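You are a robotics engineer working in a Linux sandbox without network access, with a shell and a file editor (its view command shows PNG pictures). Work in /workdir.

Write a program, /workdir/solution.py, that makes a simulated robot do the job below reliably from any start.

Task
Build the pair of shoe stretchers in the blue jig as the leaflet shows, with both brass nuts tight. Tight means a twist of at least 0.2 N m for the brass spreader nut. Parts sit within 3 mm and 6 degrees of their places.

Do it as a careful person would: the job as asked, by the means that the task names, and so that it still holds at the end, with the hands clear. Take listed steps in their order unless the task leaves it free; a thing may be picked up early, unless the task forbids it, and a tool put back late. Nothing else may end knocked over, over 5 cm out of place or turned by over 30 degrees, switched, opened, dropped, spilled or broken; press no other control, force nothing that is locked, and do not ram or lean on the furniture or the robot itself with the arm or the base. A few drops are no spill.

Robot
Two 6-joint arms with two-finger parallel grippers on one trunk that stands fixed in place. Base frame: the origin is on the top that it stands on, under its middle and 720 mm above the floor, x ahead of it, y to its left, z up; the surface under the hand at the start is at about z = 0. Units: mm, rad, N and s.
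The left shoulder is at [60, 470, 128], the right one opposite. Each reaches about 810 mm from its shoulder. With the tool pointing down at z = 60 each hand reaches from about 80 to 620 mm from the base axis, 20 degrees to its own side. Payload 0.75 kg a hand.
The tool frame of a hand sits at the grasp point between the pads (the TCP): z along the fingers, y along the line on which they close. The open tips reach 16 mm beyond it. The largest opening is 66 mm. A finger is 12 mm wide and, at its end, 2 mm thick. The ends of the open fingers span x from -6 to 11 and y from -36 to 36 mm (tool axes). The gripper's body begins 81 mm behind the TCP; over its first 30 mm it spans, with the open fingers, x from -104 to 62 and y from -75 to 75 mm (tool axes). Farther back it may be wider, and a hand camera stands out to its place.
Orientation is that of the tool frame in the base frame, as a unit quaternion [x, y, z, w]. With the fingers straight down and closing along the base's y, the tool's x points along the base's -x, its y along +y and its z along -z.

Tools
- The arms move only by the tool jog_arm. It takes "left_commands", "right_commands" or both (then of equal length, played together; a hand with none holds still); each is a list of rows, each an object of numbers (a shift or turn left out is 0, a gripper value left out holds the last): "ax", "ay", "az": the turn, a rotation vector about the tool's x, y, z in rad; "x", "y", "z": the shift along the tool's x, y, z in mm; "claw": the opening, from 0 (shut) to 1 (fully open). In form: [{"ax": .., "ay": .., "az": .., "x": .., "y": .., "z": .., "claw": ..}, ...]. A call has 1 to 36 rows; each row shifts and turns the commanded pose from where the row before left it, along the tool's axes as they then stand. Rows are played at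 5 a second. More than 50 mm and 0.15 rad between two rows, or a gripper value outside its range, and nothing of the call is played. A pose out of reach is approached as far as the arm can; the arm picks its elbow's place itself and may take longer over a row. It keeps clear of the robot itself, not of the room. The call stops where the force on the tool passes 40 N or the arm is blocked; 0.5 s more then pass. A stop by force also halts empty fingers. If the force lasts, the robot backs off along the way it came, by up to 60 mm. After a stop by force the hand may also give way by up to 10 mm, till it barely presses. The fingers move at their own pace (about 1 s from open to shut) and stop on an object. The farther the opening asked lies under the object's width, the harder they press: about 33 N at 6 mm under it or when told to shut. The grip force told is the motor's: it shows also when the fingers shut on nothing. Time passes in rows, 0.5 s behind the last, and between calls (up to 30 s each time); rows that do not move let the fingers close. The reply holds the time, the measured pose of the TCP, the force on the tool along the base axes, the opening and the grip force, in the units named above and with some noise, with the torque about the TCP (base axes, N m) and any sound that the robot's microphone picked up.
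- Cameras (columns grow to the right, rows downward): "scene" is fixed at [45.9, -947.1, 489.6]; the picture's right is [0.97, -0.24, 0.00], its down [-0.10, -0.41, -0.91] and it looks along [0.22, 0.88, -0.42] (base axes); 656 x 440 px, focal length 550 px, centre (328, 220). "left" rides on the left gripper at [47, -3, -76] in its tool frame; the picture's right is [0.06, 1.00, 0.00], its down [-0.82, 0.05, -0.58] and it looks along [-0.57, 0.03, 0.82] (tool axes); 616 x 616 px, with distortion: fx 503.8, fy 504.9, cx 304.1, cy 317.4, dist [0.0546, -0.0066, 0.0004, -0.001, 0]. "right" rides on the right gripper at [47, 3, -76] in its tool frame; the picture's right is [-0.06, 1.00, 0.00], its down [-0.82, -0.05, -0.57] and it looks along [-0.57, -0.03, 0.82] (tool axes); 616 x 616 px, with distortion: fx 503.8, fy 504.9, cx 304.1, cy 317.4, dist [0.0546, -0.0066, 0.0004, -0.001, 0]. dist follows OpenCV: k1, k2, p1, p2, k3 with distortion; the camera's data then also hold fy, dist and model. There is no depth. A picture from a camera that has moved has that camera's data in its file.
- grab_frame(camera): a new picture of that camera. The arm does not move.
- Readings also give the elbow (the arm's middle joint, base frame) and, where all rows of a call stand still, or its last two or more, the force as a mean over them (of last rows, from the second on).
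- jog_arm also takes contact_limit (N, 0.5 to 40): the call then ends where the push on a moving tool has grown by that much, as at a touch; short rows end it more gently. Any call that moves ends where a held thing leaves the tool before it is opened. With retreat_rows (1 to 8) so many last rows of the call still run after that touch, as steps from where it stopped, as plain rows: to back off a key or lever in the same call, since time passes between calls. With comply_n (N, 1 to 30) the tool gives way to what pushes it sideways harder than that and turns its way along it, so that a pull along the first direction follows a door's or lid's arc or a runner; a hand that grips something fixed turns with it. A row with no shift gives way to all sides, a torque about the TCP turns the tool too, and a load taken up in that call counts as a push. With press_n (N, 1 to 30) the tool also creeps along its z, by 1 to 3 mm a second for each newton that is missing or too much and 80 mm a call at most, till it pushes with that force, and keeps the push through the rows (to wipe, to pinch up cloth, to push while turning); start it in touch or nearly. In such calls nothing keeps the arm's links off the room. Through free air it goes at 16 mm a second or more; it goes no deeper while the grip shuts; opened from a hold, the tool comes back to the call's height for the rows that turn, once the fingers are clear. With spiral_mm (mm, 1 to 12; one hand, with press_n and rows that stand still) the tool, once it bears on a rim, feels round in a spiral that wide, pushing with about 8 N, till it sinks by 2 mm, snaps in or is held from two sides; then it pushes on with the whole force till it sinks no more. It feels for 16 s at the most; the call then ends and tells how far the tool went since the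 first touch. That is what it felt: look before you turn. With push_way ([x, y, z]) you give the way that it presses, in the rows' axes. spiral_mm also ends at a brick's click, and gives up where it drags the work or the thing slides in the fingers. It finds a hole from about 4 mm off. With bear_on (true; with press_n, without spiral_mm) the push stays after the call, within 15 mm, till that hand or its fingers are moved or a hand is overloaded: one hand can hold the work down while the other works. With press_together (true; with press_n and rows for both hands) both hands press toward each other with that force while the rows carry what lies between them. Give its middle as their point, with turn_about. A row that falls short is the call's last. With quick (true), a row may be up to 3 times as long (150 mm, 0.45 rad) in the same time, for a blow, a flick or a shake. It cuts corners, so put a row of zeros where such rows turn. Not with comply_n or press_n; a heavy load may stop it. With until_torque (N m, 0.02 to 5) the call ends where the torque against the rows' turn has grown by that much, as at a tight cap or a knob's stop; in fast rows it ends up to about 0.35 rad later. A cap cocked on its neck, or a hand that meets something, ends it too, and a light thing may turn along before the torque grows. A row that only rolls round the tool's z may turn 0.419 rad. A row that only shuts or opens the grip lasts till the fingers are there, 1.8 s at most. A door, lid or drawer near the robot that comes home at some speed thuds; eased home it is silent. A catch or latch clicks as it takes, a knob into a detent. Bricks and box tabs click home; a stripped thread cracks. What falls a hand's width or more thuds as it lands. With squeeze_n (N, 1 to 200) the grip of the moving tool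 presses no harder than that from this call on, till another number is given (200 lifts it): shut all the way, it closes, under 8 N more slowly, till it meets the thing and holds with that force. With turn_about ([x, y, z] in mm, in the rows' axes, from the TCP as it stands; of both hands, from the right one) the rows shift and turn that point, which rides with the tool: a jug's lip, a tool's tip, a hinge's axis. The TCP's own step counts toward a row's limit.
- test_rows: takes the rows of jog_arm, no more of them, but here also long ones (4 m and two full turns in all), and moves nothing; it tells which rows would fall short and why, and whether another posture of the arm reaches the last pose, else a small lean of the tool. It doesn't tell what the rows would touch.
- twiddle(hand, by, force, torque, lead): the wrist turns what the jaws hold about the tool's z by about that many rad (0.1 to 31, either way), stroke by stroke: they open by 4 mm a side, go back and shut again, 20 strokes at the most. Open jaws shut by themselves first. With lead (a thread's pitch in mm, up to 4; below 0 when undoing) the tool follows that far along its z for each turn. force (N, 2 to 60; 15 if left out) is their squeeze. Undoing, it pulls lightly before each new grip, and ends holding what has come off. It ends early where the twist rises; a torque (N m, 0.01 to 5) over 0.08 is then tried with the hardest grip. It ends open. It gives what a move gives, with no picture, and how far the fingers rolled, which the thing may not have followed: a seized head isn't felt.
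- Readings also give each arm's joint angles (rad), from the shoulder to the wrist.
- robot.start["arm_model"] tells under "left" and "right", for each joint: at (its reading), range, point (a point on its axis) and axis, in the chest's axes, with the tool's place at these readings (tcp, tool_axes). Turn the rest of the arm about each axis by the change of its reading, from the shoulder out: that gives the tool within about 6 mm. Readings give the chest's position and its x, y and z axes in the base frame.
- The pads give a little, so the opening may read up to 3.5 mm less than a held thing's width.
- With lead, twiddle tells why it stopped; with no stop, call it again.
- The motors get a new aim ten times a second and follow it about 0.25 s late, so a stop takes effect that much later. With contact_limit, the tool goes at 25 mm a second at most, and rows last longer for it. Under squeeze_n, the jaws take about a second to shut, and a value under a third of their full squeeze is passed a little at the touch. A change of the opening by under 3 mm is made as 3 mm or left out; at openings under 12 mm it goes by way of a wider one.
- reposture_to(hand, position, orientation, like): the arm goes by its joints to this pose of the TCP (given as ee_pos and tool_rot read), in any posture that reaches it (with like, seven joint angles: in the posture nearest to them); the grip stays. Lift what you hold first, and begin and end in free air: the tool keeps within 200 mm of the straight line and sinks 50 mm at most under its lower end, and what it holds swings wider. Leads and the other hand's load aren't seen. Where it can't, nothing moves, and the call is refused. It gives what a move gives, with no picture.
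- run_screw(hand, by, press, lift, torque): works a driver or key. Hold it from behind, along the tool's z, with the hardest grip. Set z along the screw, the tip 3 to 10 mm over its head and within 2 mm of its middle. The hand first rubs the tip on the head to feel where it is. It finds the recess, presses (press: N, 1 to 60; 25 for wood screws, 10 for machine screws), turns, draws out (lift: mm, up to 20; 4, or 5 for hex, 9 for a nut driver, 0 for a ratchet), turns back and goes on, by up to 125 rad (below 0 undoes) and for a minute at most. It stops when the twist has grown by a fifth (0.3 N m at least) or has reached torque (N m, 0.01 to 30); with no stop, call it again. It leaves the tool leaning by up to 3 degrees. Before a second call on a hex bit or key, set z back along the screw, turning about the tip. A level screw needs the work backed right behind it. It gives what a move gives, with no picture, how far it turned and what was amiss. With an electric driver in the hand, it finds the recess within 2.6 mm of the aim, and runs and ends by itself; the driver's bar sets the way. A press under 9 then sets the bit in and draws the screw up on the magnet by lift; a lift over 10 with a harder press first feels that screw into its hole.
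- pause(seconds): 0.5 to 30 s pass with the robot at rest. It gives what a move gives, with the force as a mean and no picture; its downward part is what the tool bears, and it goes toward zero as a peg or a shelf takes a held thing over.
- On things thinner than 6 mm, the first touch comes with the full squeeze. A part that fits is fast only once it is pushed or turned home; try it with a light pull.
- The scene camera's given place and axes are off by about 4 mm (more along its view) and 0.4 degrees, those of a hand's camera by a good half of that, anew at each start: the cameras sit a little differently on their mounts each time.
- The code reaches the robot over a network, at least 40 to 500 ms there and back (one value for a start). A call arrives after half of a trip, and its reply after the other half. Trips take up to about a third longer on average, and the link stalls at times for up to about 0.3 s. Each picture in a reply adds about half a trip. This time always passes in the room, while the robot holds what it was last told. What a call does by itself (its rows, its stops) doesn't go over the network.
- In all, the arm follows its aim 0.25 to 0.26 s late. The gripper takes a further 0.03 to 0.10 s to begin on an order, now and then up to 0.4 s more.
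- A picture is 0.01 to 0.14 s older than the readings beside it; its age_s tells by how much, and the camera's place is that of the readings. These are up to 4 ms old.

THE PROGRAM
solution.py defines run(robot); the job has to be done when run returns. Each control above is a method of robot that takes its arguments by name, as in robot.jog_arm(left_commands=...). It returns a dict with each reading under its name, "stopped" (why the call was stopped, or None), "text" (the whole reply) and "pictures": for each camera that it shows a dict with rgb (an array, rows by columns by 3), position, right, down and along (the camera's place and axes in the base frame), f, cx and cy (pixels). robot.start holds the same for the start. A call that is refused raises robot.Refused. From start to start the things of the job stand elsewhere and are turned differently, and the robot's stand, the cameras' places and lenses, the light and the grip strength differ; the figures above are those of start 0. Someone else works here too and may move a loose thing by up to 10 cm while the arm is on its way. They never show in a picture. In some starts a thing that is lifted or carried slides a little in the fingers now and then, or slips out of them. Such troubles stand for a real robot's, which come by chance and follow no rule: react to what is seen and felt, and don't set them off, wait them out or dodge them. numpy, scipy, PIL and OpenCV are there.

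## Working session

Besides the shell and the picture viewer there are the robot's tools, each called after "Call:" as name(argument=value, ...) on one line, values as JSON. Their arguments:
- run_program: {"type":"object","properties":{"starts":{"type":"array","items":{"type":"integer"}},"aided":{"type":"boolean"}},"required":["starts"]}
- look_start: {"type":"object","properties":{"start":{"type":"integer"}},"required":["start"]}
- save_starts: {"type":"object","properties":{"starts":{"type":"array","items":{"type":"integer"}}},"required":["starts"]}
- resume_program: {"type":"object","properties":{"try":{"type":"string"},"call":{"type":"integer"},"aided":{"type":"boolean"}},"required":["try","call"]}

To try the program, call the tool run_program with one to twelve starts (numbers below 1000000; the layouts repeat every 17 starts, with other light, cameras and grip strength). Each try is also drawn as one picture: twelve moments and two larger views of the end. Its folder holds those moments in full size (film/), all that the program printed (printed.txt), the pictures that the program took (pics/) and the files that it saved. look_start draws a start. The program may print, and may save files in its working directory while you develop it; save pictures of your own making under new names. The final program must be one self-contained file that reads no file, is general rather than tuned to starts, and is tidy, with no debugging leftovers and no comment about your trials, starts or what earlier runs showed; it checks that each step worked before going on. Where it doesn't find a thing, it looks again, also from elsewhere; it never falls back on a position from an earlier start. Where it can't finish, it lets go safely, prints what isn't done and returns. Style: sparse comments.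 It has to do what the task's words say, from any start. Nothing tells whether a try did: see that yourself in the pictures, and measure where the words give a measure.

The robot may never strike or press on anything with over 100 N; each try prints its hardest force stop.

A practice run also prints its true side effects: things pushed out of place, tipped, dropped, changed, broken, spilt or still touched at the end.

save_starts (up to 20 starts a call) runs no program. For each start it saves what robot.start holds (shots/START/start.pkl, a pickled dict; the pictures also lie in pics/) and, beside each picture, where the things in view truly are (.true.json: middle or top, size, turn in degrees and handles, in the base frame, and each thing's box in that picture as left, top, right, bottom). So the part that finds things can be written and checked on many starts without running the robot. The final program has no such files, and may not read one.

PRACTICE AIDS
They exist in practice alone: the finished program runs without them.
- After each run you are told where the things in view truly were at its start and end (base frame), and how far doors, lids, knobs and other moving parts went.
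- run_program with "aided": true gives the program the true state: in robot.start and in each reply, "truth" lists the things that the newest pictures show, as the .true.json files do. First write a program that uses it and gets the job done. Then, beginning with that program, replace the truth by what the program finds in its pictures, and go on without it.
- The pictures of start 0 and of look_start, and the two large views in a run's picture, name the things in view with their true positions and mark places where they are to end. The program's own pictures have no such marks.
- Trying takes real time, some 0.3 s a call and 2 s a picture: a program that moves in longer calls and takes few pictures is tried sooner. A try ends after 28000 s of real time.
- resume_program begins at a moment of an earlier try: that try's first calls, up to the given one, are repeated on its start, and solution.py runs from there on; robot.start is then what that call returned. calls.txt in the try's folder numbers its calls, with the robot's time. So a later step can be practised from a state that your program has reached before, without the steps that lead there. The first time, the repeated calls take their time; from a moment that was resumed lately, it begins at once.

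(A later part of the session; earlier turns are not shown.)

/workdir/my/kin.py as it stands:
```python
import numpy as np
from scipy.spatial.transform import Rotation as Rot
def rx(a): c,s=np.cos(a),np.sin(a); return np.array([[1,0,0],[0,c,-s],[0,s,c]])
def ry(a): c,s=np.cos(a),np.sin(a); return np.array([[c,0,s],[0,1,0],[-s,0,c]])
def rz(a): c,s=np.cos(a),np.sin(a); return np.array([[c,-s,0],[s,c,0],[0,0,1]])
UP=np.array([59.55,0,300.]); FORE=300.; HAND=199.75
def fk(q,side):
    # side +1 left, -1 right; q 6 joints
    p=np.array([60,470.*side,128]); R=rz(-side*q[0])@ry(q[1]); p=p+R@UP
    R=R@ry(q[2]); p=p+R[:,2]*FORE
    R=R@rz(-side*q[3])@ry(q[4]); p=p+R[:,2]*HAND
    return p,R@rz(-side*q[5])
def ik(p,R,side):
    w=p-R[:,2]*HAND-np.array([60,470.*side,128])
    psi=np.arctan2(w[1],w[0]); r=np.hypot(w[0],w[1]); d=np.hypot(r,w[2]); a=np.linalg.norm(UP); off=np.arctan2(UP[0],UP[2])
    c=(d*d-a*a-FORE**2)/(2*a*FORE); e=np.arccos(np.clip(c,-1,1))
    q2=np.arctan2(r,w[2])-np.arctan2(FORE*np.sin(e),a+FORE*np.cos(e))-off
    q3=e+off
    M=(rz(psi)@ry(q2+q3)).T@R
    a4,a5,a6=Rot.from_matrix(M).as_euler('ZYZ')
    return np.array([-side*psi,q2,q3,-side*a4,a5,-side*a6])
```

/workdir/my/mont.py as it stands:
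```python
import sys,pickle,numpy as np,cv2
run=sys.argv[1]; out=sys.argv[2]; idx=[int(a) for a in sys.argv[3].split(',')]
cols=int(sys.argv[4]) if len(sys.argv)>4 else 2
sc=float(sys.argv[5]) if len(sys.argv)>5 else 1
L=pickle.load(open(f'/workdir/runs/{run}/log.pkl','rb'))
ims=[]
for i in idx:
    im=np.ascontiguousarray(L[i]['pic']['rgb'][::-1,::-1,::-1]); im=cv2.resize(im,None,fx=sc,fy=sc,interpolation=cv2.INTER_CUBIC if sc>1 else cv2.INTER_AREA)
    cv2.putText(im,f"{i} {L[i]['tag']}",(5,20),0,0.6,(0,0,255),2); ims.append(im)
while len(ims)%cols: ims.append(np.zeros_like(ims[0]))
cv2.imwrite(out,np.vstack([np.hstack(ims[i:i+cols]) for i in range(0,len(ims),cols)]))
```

View /workdir/my/a.png

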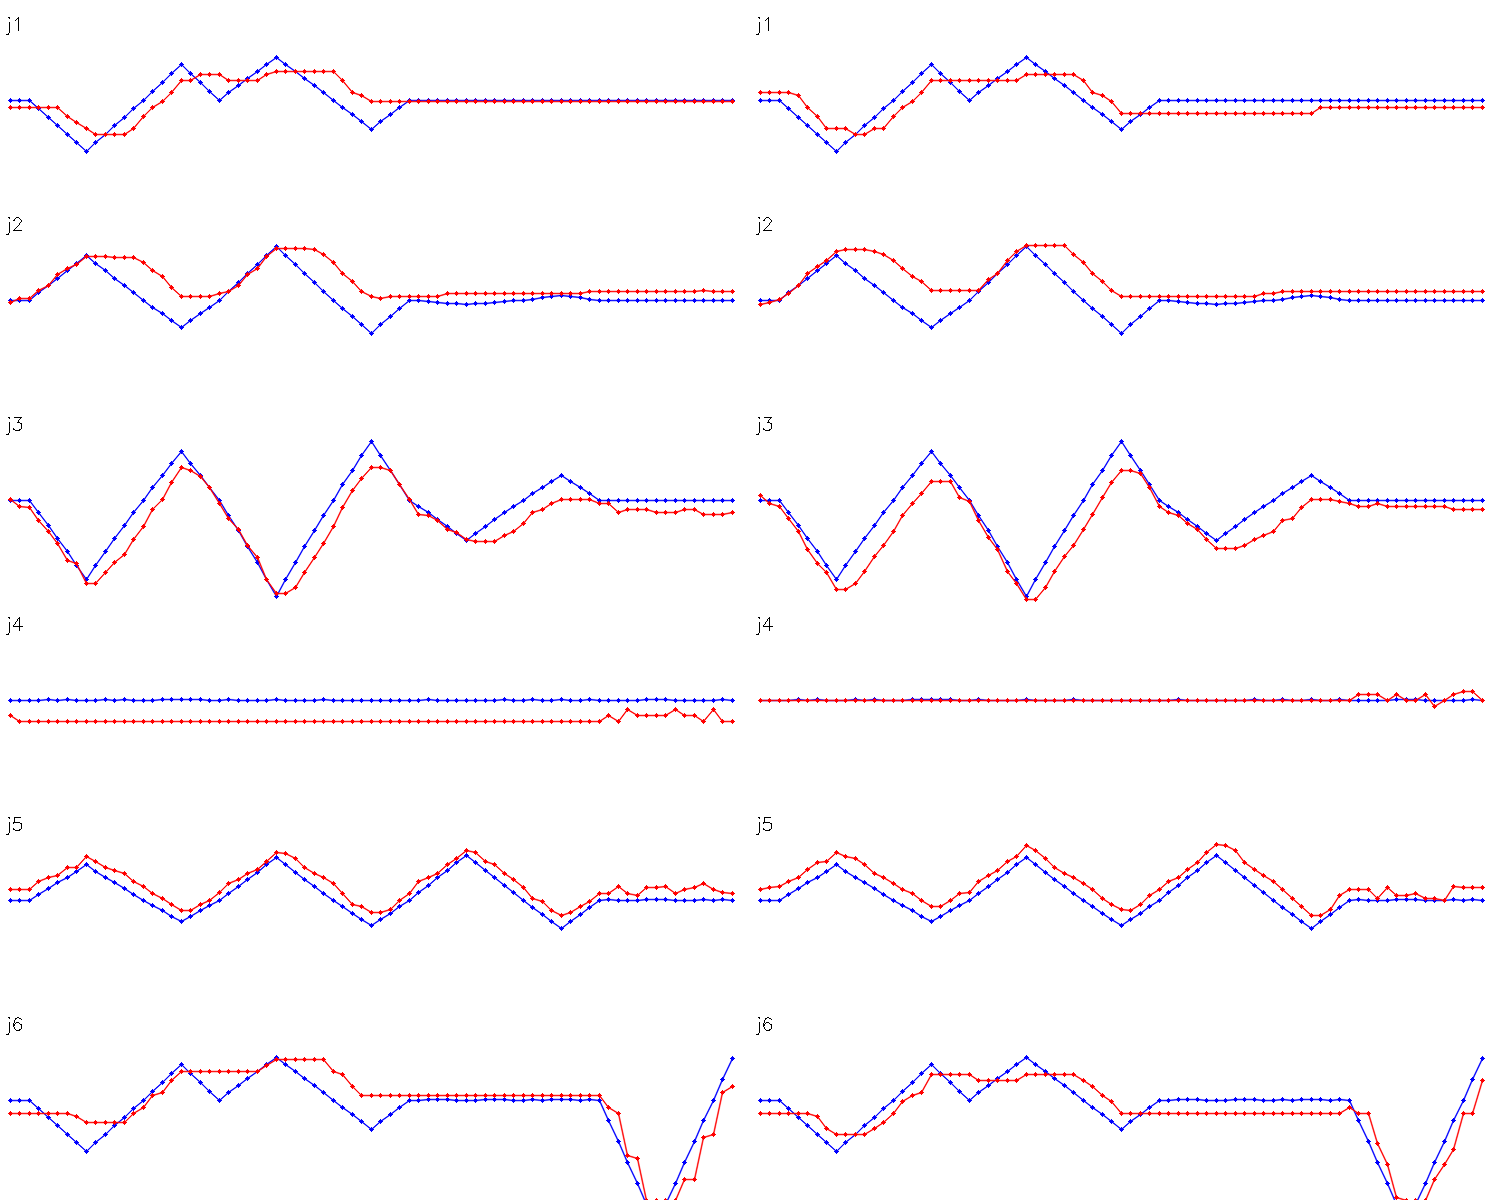

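```bash
cd /workdir; cat > my/xlib.py <<'E'
import numpy as np, os, sys, pickle, time
from scipy.spatial.transform import Rotation as Rot
from kin import *
np.set_printoptions(precision=2,suppress=True,linewidth=160)
DOWN = np.array([[-1,0,0],[0,1,0],[0,0,-1.]])
def Rz(a): return rz(np.radians(a))
def Ry(a): return ry(np.radians(a))
def Rx(a): return rx(np.radians(a))
LOG=[]; CALLS=[]
def log(*a):
    with open('log.txt','a') as f: print(*a,file=f)
LO=np.array([-3,-1.75,0.36,-3,-1.8,-3]); HI=np.array([3,1.18,3.05,3,2.15,3.])
BODY=np.array([[x,y,z] for x in(-104,62) for y in(-75,75) for z in(-81,-130)]+[[x,y,16] for x in(-6,11) for y in(-36,36)],float)
def feasible(p,R,side,zmin=70):
    q=ik(p,R,side)
    if (q<LO).any() or (q>HI).any() or q[4]<0.3: return None
    b=p+BODY@R.T
    if b[:,2].min()<zmin: return None
    if ((abs(b[:,1])<300)&(b[:,0]>500+b[:,2]*0.72)).any(): return None
    if (np.hypot(b[:,0],b[:,1])<110).any(): return None
    return q
class Arm:
    def __init__(s, robot, name):
        s.robot=robot; s.name=name; s.side=1 if name=='left' else -1
        s.read(robot.start); s.cp=s.p.copy(); s.cR=s.R.copy()
    def read(s,r):
        s.r=r; s.p=np.array(r[s.name+'_ee_pos']); s.R=Rot.from_quat(r[s.name+'_tool_rot']).as_matrix(); s.q=np.delete(np.array(r[s.name+'_joint angles']),2)
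    def play(s,poses,claw=None,**kw):
        for k in range(0,len(poses),36):
            rows=[]
            for p,R in poses[k:k+36]:
                row=dict(zip(['x','y','z','ax','ay','az'],map(float,[*(s.cR.T@(p-s.cp)),*Rot.from_matrix(s.cR.T@R).as_rotvec()])))
                if claw is not None: row['claw']=claw
                rows.append(row); s.cp,s.cR=np.array(p,float),R
            t=time.time()
            r=s.robot.jog_arm(**{s.name+'_commands':rows},**kw)
            s.read(r)
            e=np.degrees(Rot.from_matrix(s.R@s.cR.T).as_rotvec())
            log(s.name,'go',s.cp,'err',s.p-s.cp, e,'lag',(ik(s.cp,s.cR,s.side)-s.q)*1000, r['stopped'], 'F',r[s.name+'_ft_force'],'w',r[s.name+'_gripper_width'], round(time.time()-t,2), r['time'])
            CALLS.append((s.name,s.cp.copy(),s.cR.copy(),{k:v for k,v in r.items() if k not in('truth','pictures')}))
            if np.linalg.norm(s.p-s.cp)>20 or np.linalg.norm(e)>4 or r['stopped']:
                log(r['text']); s.cp=s.p.copy(); s.cR=s.R.copy(); break
        return r
    def go(s,p,R,claw=None,step=45,**kw):
        p=np.array(p,float)
        rv=Rot.from_matrix(s.cR.T@R).as_rotvec()
        n=int(max(1,np.ceil(np.linalg.norm(p-s.cp)/step),np.ceil(np.linalg.norm(rv)/0.14)))
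        return s.play([(s.cp+(p-s.cp)*i/n,s.cR@Rot.from_rotvec(rv*i/n).as_matrix()) for i in range(1,n+1)],claw,**kw)
    def goq(s,q,claw=None,lift=0):
        q0=ik(s.cp,s.cR,s.side); n=1
        while True:
            P=[fk(q0+(q-q0)*i/n,s.side) for i in range(n+1)]
            P=[(p+[0,0,lift*np.sin(np.pi*i/n)],R) for i,(p,R) in enumerate(P)]
            if all(np.linalg.norm(a[0]-b[0])<48 and Rot.from_matrix(a[1].T@b[1]).magnitude()<0.148 for a,b in zip(P,P[1:])): break
            n+=1
        return s.play(P[1:],claw)
    def shot(s,tag=''):
        g=s.robot.grab_frame(camera=s.name)
        pic=g['pictures'][s.name]
        LOG.append(dict(tag=tag,hand=s.name,pic=pic,p=s.p.copy(),R=s.R.copy(),q=s.q.copy(),cp=s.cp.copy(),cR=s.cR.copy(),truth=g.get('truth'),w=s.r[s.name+'_gripper_width'],F=s.r[s.name+'_ft_force']))
        log('shot',len(LOG)-1,tag)
        return pic
    def viewpose(s,target,dist,yaw=0,elev=55,roll=0):
        R=Rz(yaw)@Ry(elev-55)@Rx(roll)@DOWN
        cam=np.array([47,-3*s.side,-76.]); along=np.array([-0.52,0.03*s.side,0.85])
        return np.array(target)-R@(cam+along*dist),R
    def pause(s,t=0.5):
        r=s.robot.pause(seconds=t); s.read(r); return r
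def dump(): pickle.dump(LOG,open('log.pkl','wb')); pickle.dump(CALLS,open('calls.pkl','wb'))
def tour(q0,items):
    out=[]; items=list(items); w=np.array([2,2,2,1,1,1])
    while items:
        k=int(np.argmin([np.abs((i[0]-q0)*w).max() for i in items])); it=items.pop(k); out.append(it); q0=it[0]
    return out
E
cat > solution.py <<'E'
import sys; sys.path.insert(0,'/workdir/my')
from xlib import *
def run(robot):
    L=Arm(robot,'left'); R=Arm(robot,'right')
    rng=np.random.default_rng(1)
    truth=robot.start['truth']
    park=lambda A: A.goq(ik(np.array([330,330.*A.side,220]),DOWN,A.side))
    park(L); park(R)
    for A in (L,R):
        items=[]
        while len(items)<32:
            p,Rm=A.viewpose([348+rng.uniform(-40,40),rng.uniform(-30,60)*A.side,25],rng.uniform(220,360),rng.uniform(-170,170),rng.uniform(35,90),rng.uniform(-25,25))
            q=feasible(p,Rm,A.side,95)
            if q is not None and abs(q[3])<1.2: items.append((q,'jig'))
        for q,tag in tour(A.q,items):
            A.goq(q); A.pause(); A.shot(tag)
        park(A)
        names={}
        for t in truth:
            if t['name'].split()[-1] in('spine','half','block','wedge','nut') and t['centre'][1]*A.side>0: names.setdefault(t['name'],[]).append(t)
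        for n,ts in names.items():
            ts=sorted(ts,key=lambda t:(-(t['tilt']>45),abs(t['centre'][1])))
            for t in ts[:2 if 'wedge' in n else 1]:
                items=[]
                for yaw in range(-180,180,45):
                    for elev in ((32,40,50) if yaw%90==0 else (60,75)):
                        for dist in ((210,250) if 'spine' in n else (150,180,210)):
                            p,Rm=A.viewpose(t['centre'],dist,yaw+t['yaw'],elev)
                            q=feasible(p,Rm,A.side,72 if A is L else 60)
                            if q is not None and abs(q[3])<1.3: break
                        else: continue
                        items.append((q,n)); break
                if 'nut' in n: items=items[:3]
                for q,tag in tour(A.q,items):
                    A.goq(q,lift=50); A.pause(); A.shot(tag)
        park(A)
    dump()
E
```

```text
(no output)
```

Call:
run_program(starts=[5,7,3], aided=true)

```text
start 5: the program ran to its end; ended at 400 s after 321 calls; force stops 0; side effects: none; picture: runs/006_start5/film.png
truly, at the start (base frame, mm): stretcher spine middle [343.0, 175.0, 39.0], turned -90.0 degrees; cedar toe half middle [407.0, -233.0, 27.0], turned -90.0 degrees; cedar toe half middle [407.0, -166.0, 27.0], turned -90.0 degrees; cedar heel block middle [221.0, -381.0, 32.0], turned -175.0 degrees; spreader wedge middle [557.0, 267.0, 14.0], turned -73.0 degrees; stretcher spine middle [343.0, 270.0, 39.0], turned -90.0 degrees; cedar toe half middle [372.0, -483.0, 17.0], turned -36.0 degrees; cedar toe half middle [407.0, -301.0, 27.0], turned -90.0 degrees; cedar heel block middle [256.0, -160.0, 32.0], turned -5.0 degrees; spreader wedge middle [465.0, 460.0, 15.0], turned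 22.0 degrees; brass spreader nut middle [201.0, 431.0, 11.0], turned 114.0 degrees; brass spreader nut middle [212.0, -243.0, 17.0], turned 127.0 degrees; stretcher jig middle [348.0, 0.0, 18.0], turned -90.0 degrees; stretcher board middle [348.0, 0.0, 11.0], turned -90.0 degrees; leaflet middle [619.0, -59.0, 133.0], turned -88.0 degrees
truly, at the end (base frame, mm): stretcher spine middle [343.0, 175.0, 39.0], turned -90.0 degrees; cedar toe half middle [407.0, -233.0, 27.0], turned -90.0 degrees; cedar toe half middle [407.0, -166.0, 27.0], turned -90.0 degrees; cedar heel block middle [221.0, -381.0, 32.0], turned -175.0 degrees; stretcher spine middle [343.0, 270.0, 39.0], turned -90.0 degrees; cedar toe half middle [372.0, -483.0, 17.0], turned -36.0 degrees; cedar toe half middle [407.0, -301.0, 27.0], turned -90.0 degrees; cedar heel block middle [256.0, -160.0, 32.0], turned -5.0 degrees; spreader wedge middle [465.0, 460.0, 15.0], turned 22.0 degrees; brass spreader nut middle [201.0, 431.0, 11.0], turned 114.0 degrees; brass spreader nut middle [212.0, -243.0, 17.0], turned 127.0 degrees; stretcher jig middle [348.0, 0.0, 18.0], turned -90.0 degrees; stretcher board middle [348.0, 0.0, 11.0], turned -90.0 degrees; leaflet middle [619.0, -59.0, 133.0], turned -88.0 degrees

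start 7: the program ran to its end; ended at 423 s after 327 calls; force stops 0; side effects: none; picture: runs/006_start7/film.png
truly, at the start (base frame, mm): stretcher spine middle [343.0, 175.0, 39.0], turned -90.0 degrees; cedar toe half middle [407.0, -233.0, 27.0], turned -90.0 degrees; cedar toe half middle [407.0, -166.0, 27.0], turned -90.0 degrees; cedar heel block middle [278.0, -260.0, 32.0], turned 119.0 degrees; spreader wedge middle [544.0, 382.0, 15.0], turned 71.0 degrees; stretcher spine middle [347.0, 301.0, 39.0], turned -102.0 degrees; cedar toe half middle [345.0, -470.0, 17.0], turned 103.0 degrees; cedar toe half middle [407.0, -301.0, 27.0], turned -90.0 degrees; cedar heel block middle [146.0, -313.0, 22.0], turned 10.0 degrees; spreader wedge middle [408.0, 455.0, 15.0], turned -170.0 degrees; brass spreader nut middle [210.0, 212.0, 17.0], turned -178.0 degrees; brass spreader nut middle [155.0, -128.0, 6.0], turned 145.0 degrees; stretcher jig middle [348.0, 0.0, 18.0], turned -90.0 degrees; stretcher board middle [348.0, 0.0, 11.0], turned -90.0 degrees; leaflet middle [637.0, -23.0, 133.0], turned -90.0 degrees
truly, at the end (base frame, mm): stretcher spine middle [343.0, 175.0, 39.0], turned -90.0 degrees; cedar toe half middle [407.0, -233.0, 27.0], turned -90.0 degrees; cedar toe half middle [407.0, -166.0, 27.0], turned -90.0 degrees; cedar heel block middle [278.0, -260.0, 32.0], turned 119.0 degrees; spreader wedge middle [544.0, 382.0, 15.0], turned 71.0 degrees; stretcher spine middle [291.0, 315.0, 39.0], turned -102.0 degrees; cedar toe half middle [345.0, -470.0, 17.0], turned 103.0 degrees; cedar toe half middle [407.0, -301.0, 27.0], turned -90.0 degrees; cedar heel block middle [146.0, -313.0, 22.0], turned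 10.0 degrees; spreader wedge middle [408.0, 455.0, 15.0], turned -170.0 degrees; brass spreader nut middle [210.0, 212.0, 17.0], turned -178.0 degrees; stretcher jig middle [348.0, 0.0, 18.0], turned -90.0 degrees; stretcher board middle [348.0, 0.0, 11.0], turned -90.0 degrees; leaflet middle [637.0, -23.0, 133.0], turned -90.0 degrees

start 3: the program ran to its end; ended at 379 s after 325 calls; force stops 0; side effects: none; picture: runs/006_start3/film.png
truly, at the start (base frame, mm): stretcher spine middle [343.0, 175.0, 39.0], turned -90.0 degrees; cedar toe half middle [407.0, -233.0, 27.0], turned -90.0 degrees; cedar toe half middle [407.0, -166.0, 27.0], turned -90.0 degrees; cedar heel block middle [283.0, -435.0, 27.0], turned 59.0 degrees; spreader wedge middle [492.0, 321.0, 24.0], turned 127.0 degrees; stretcher spine middle [343.0, 270.0, 39.0], turned -90.0 degrees; cedar toe half middle [407.0, -368.0, 27.0], turned -90.0 degrees; cedar toe half middle [407.0, -301.0, 27.0], turned -90.0 degrees; cedar heel block middle [237.0, -197.0, 32.0], turned 165.0 degrees; spreader wedge middle [337.0, 394.0, 24.0], turned -135.0 degrees; brass spreader nut middle [268.0, 330.0, 17.0], turned -90.0 degrees; brass spreader nut middle [152.0, -24.0, 6.0], turned -71.0 degrees; stretcher jig middle [348.0, 0.0, 18.0], turned -90.0 degrees; stretcher board middle [348.0, 0.0, 11.0], turned -90.0 degrees; leaflet middle [636.0, -34.0, 133.0], turned -91.0 degrees
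truly, at the end (base frame, mm): stretcher spine middle [343.0, 175.0, 39.0], turned -90.0 degrees; cedar toe half middle [407.0, -233.0, 27.0], turned -90.0 degrees; cedar toe half middle [407.0, -166.0, 27.0], turned -90.0 degrees; cedar heel block middle [283.0, -435.0, 27.0], turned 59.0 degrees; spreader wedge middle [492.0, 321.0, 24.0], turned 127.0 degrees; stretcher spine middle [343.0, 270.0, 39.0], turned -90.0 degrees; cedar toe half middle [407.0, -368.0, 27.0], turned -90.0 degrees; cedar toe half middle [407.0, -301.0, 27.0], turned -90.0 degrees; cedar heel block middle [237.0, -197.0, 32.0], turned 165.0 degrees; spreader wedge middle [337.0, 394.0, 24.0], turned -135.0 degrees; brass spreader nut middle [268.0, 330.0, 17.0], turned -90.0 degrees; brass spreader nut middle [152.0, -24.0, 6.0], turned -71.0 degrees; stretcher jig middle [348.0, 0.0, 18.0], turned -90.0 degrees; stretcher board middle [348.0, 0.0, 11.0], turned -90.0 degrees; leaflet middle [636.0, -34.0, 133.0], turned -91.0 degrees
```

```bash
cd /workdir; df -h . | tail -1; python3 - <<'E'
import pickle,itertools
for s in (5,7,3):
    L=pickle.load(open(f'runs/006_start{s}/log.pkl','rb'))
    print(s,[(k,[g[0][0],g[-1][0]]) for k,g in ((k,list(g)) for k,g in itertools.groupby(enumerate(L),lambda x:x[1]['tag']))])
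E
grep -c "out of reach" runs/006_start*/log.txt; python3 my/mont.py 006_start3 my/a.png 32,33,34,35,36,37 3 1
```

```text
/dev/vda        252G  2.0G   80G   3% /
5 [('jig', [0, 31]), ('stretcher spine', [32, 38]), ('spreader wedge', [39, 50]), ('brass spreader nut', [51, 53]), ('jig', [54, 85]), ('cedar toe half', [86, 93]), ('cedar heel block', [94, 101]), ('brass spreader nut', [102, 104])]
7 [('jig', [0, 31]), ('stretcher spine', [32, 38]), ('spreader wedge', [39, 53]), ('brass spreader nut', [54, 56]), ('jig', [57, 88]), ('cedar toe half', [89, 95]), ('cedar heel block', [96, 103]), ('brass spreader nut', [104, 106])]
3 [('jig', [0, 31]), ('stretcher spine', [32, 38]), ('spreader wedge', [39, 54]), ('brass spreader nut', [55, 57]), ('jig', [58, 89]), ('cedar toe half', [90, 96]), ('cedar heel block', [97, 104]), ('brass spreader nut', [105, 105])]
runs/006_start3/log.txt:1
runs/006_start5/log.txt:0
runs/006_start7/log.txt:3
```

View /workdir/my/a.png

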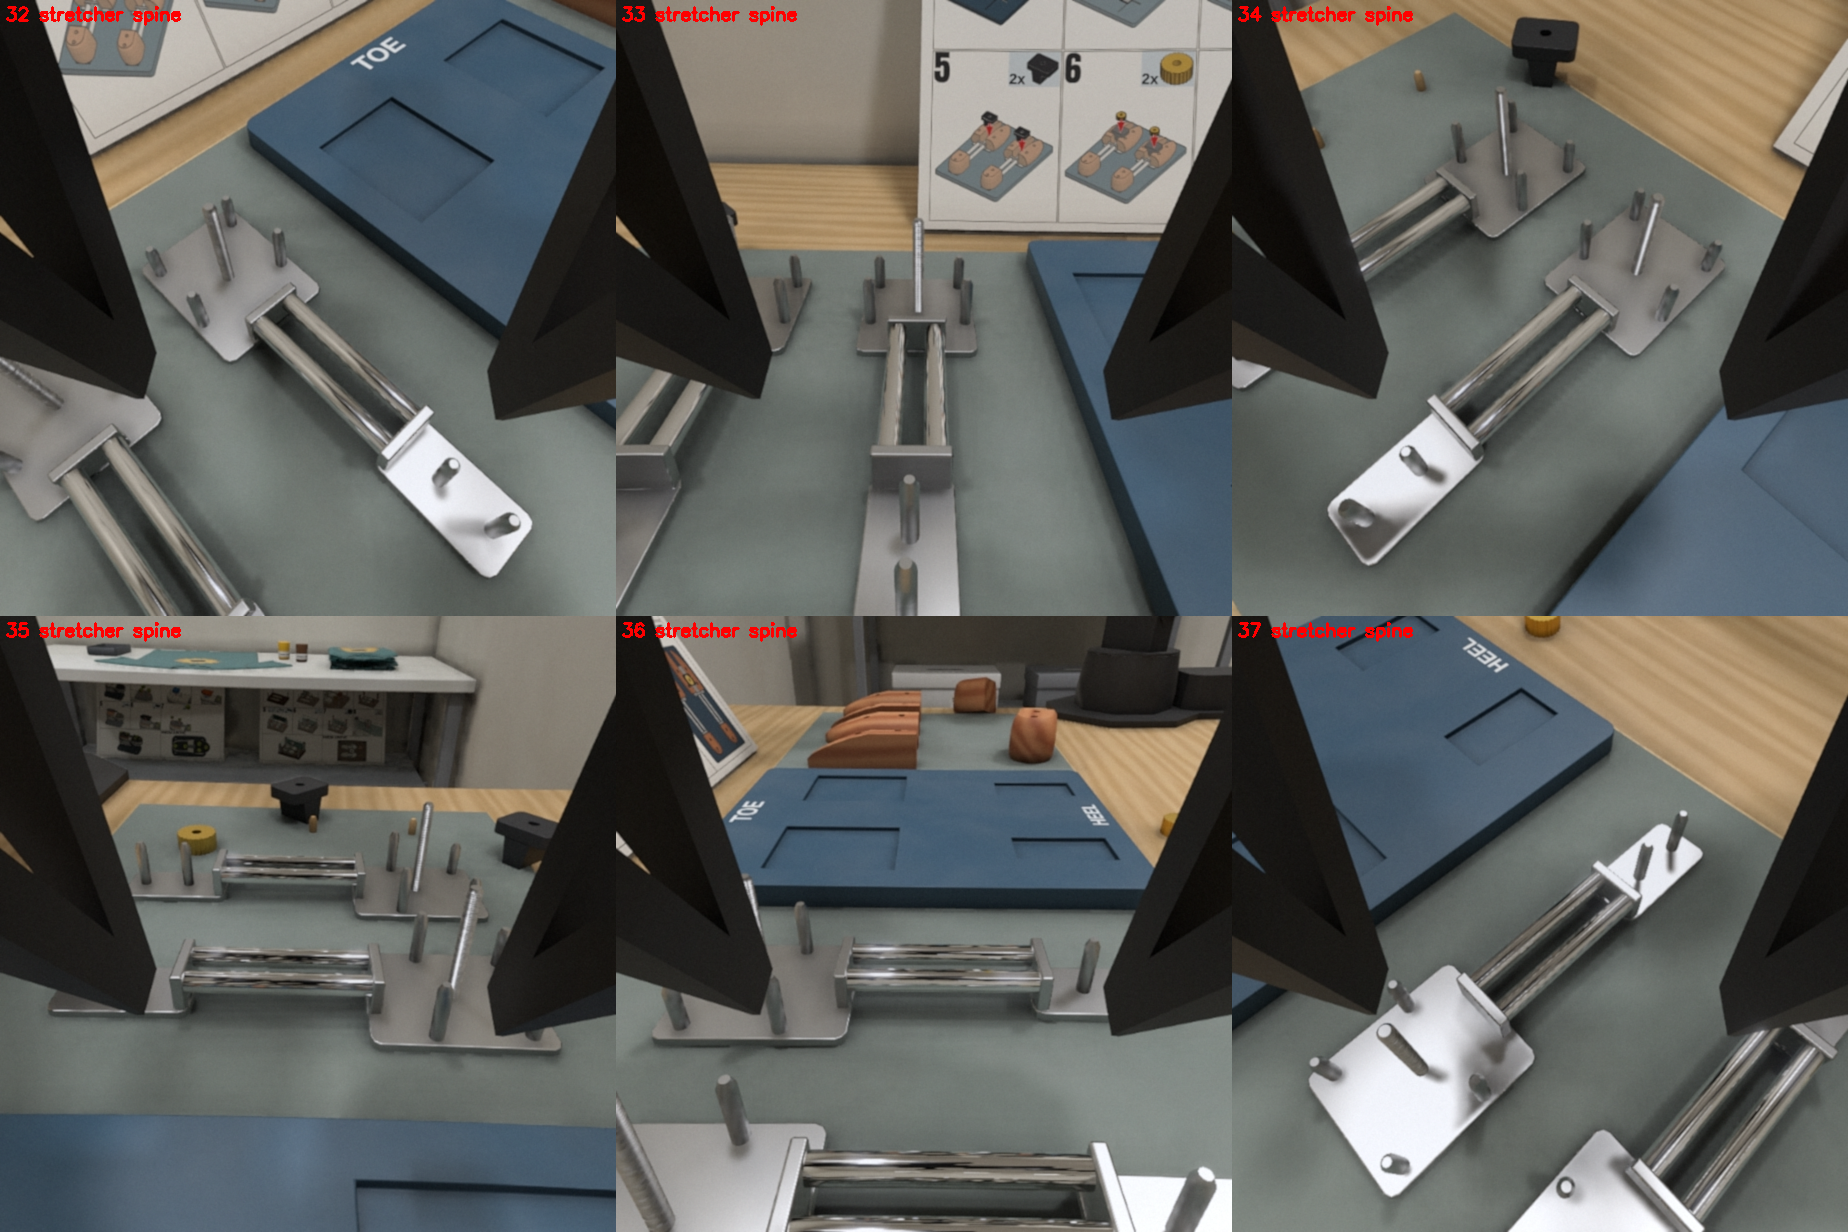

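```bash
cd /workdir; cat > my/crop.py <<'E'
import sys,pickle,numpy as np,cv2
out=sys.argv[1]; cols=int(sys.argv[2]); half=int(sys.argv[3]); size=int(sys.argv[4]); ims=[]
for spec in sys.argv[5:]:
    run,idx=spec.split(':'); L=pickle.load(open(f'/workdir/runs/{run}/log.pkl','rb'))
    for i in [j for a in idx.split(',') for j in (range(int(a.split('-')[0]),int(a.split('-')[-1])+1))]:
        im=np.ascontiguousarray(L[i]['pic']['rgb'][::-1,::-1,::-1]); cx,cy=310,330
        im=im[cy-half:cy+half,cx-half:cx+half]
        if 'wedge' in L[i]['tag']: im=(255*(im/255.)**0.6).astype(np.uint8)
        im=cv2.resize(im,(size,size),interpolation=cv2.INTER_CUBIC)
        cv2.putText(im,f"{run[-2:]}:{i}",(5,20),0,0.6,(0,0,255),2); ims.append(im)
while len(ims)%cols: ims.append(np.zeros_like(ims[0]))
cv2.imwrite(out,np.vstack([np.hstack(ims[i:i+cols]) for i in range(0,len(ims),cols)]))
E
python3 my/crop.py my/a.png 6 130 300 006_start5:39-50 006_start7:39-44 006_start3:39-44;  python3 my/crop.py my/b.png 6 200 300 006_start5:86-97 006_start7:96-101 006_start3:90-95
```

```text
(no output)
```

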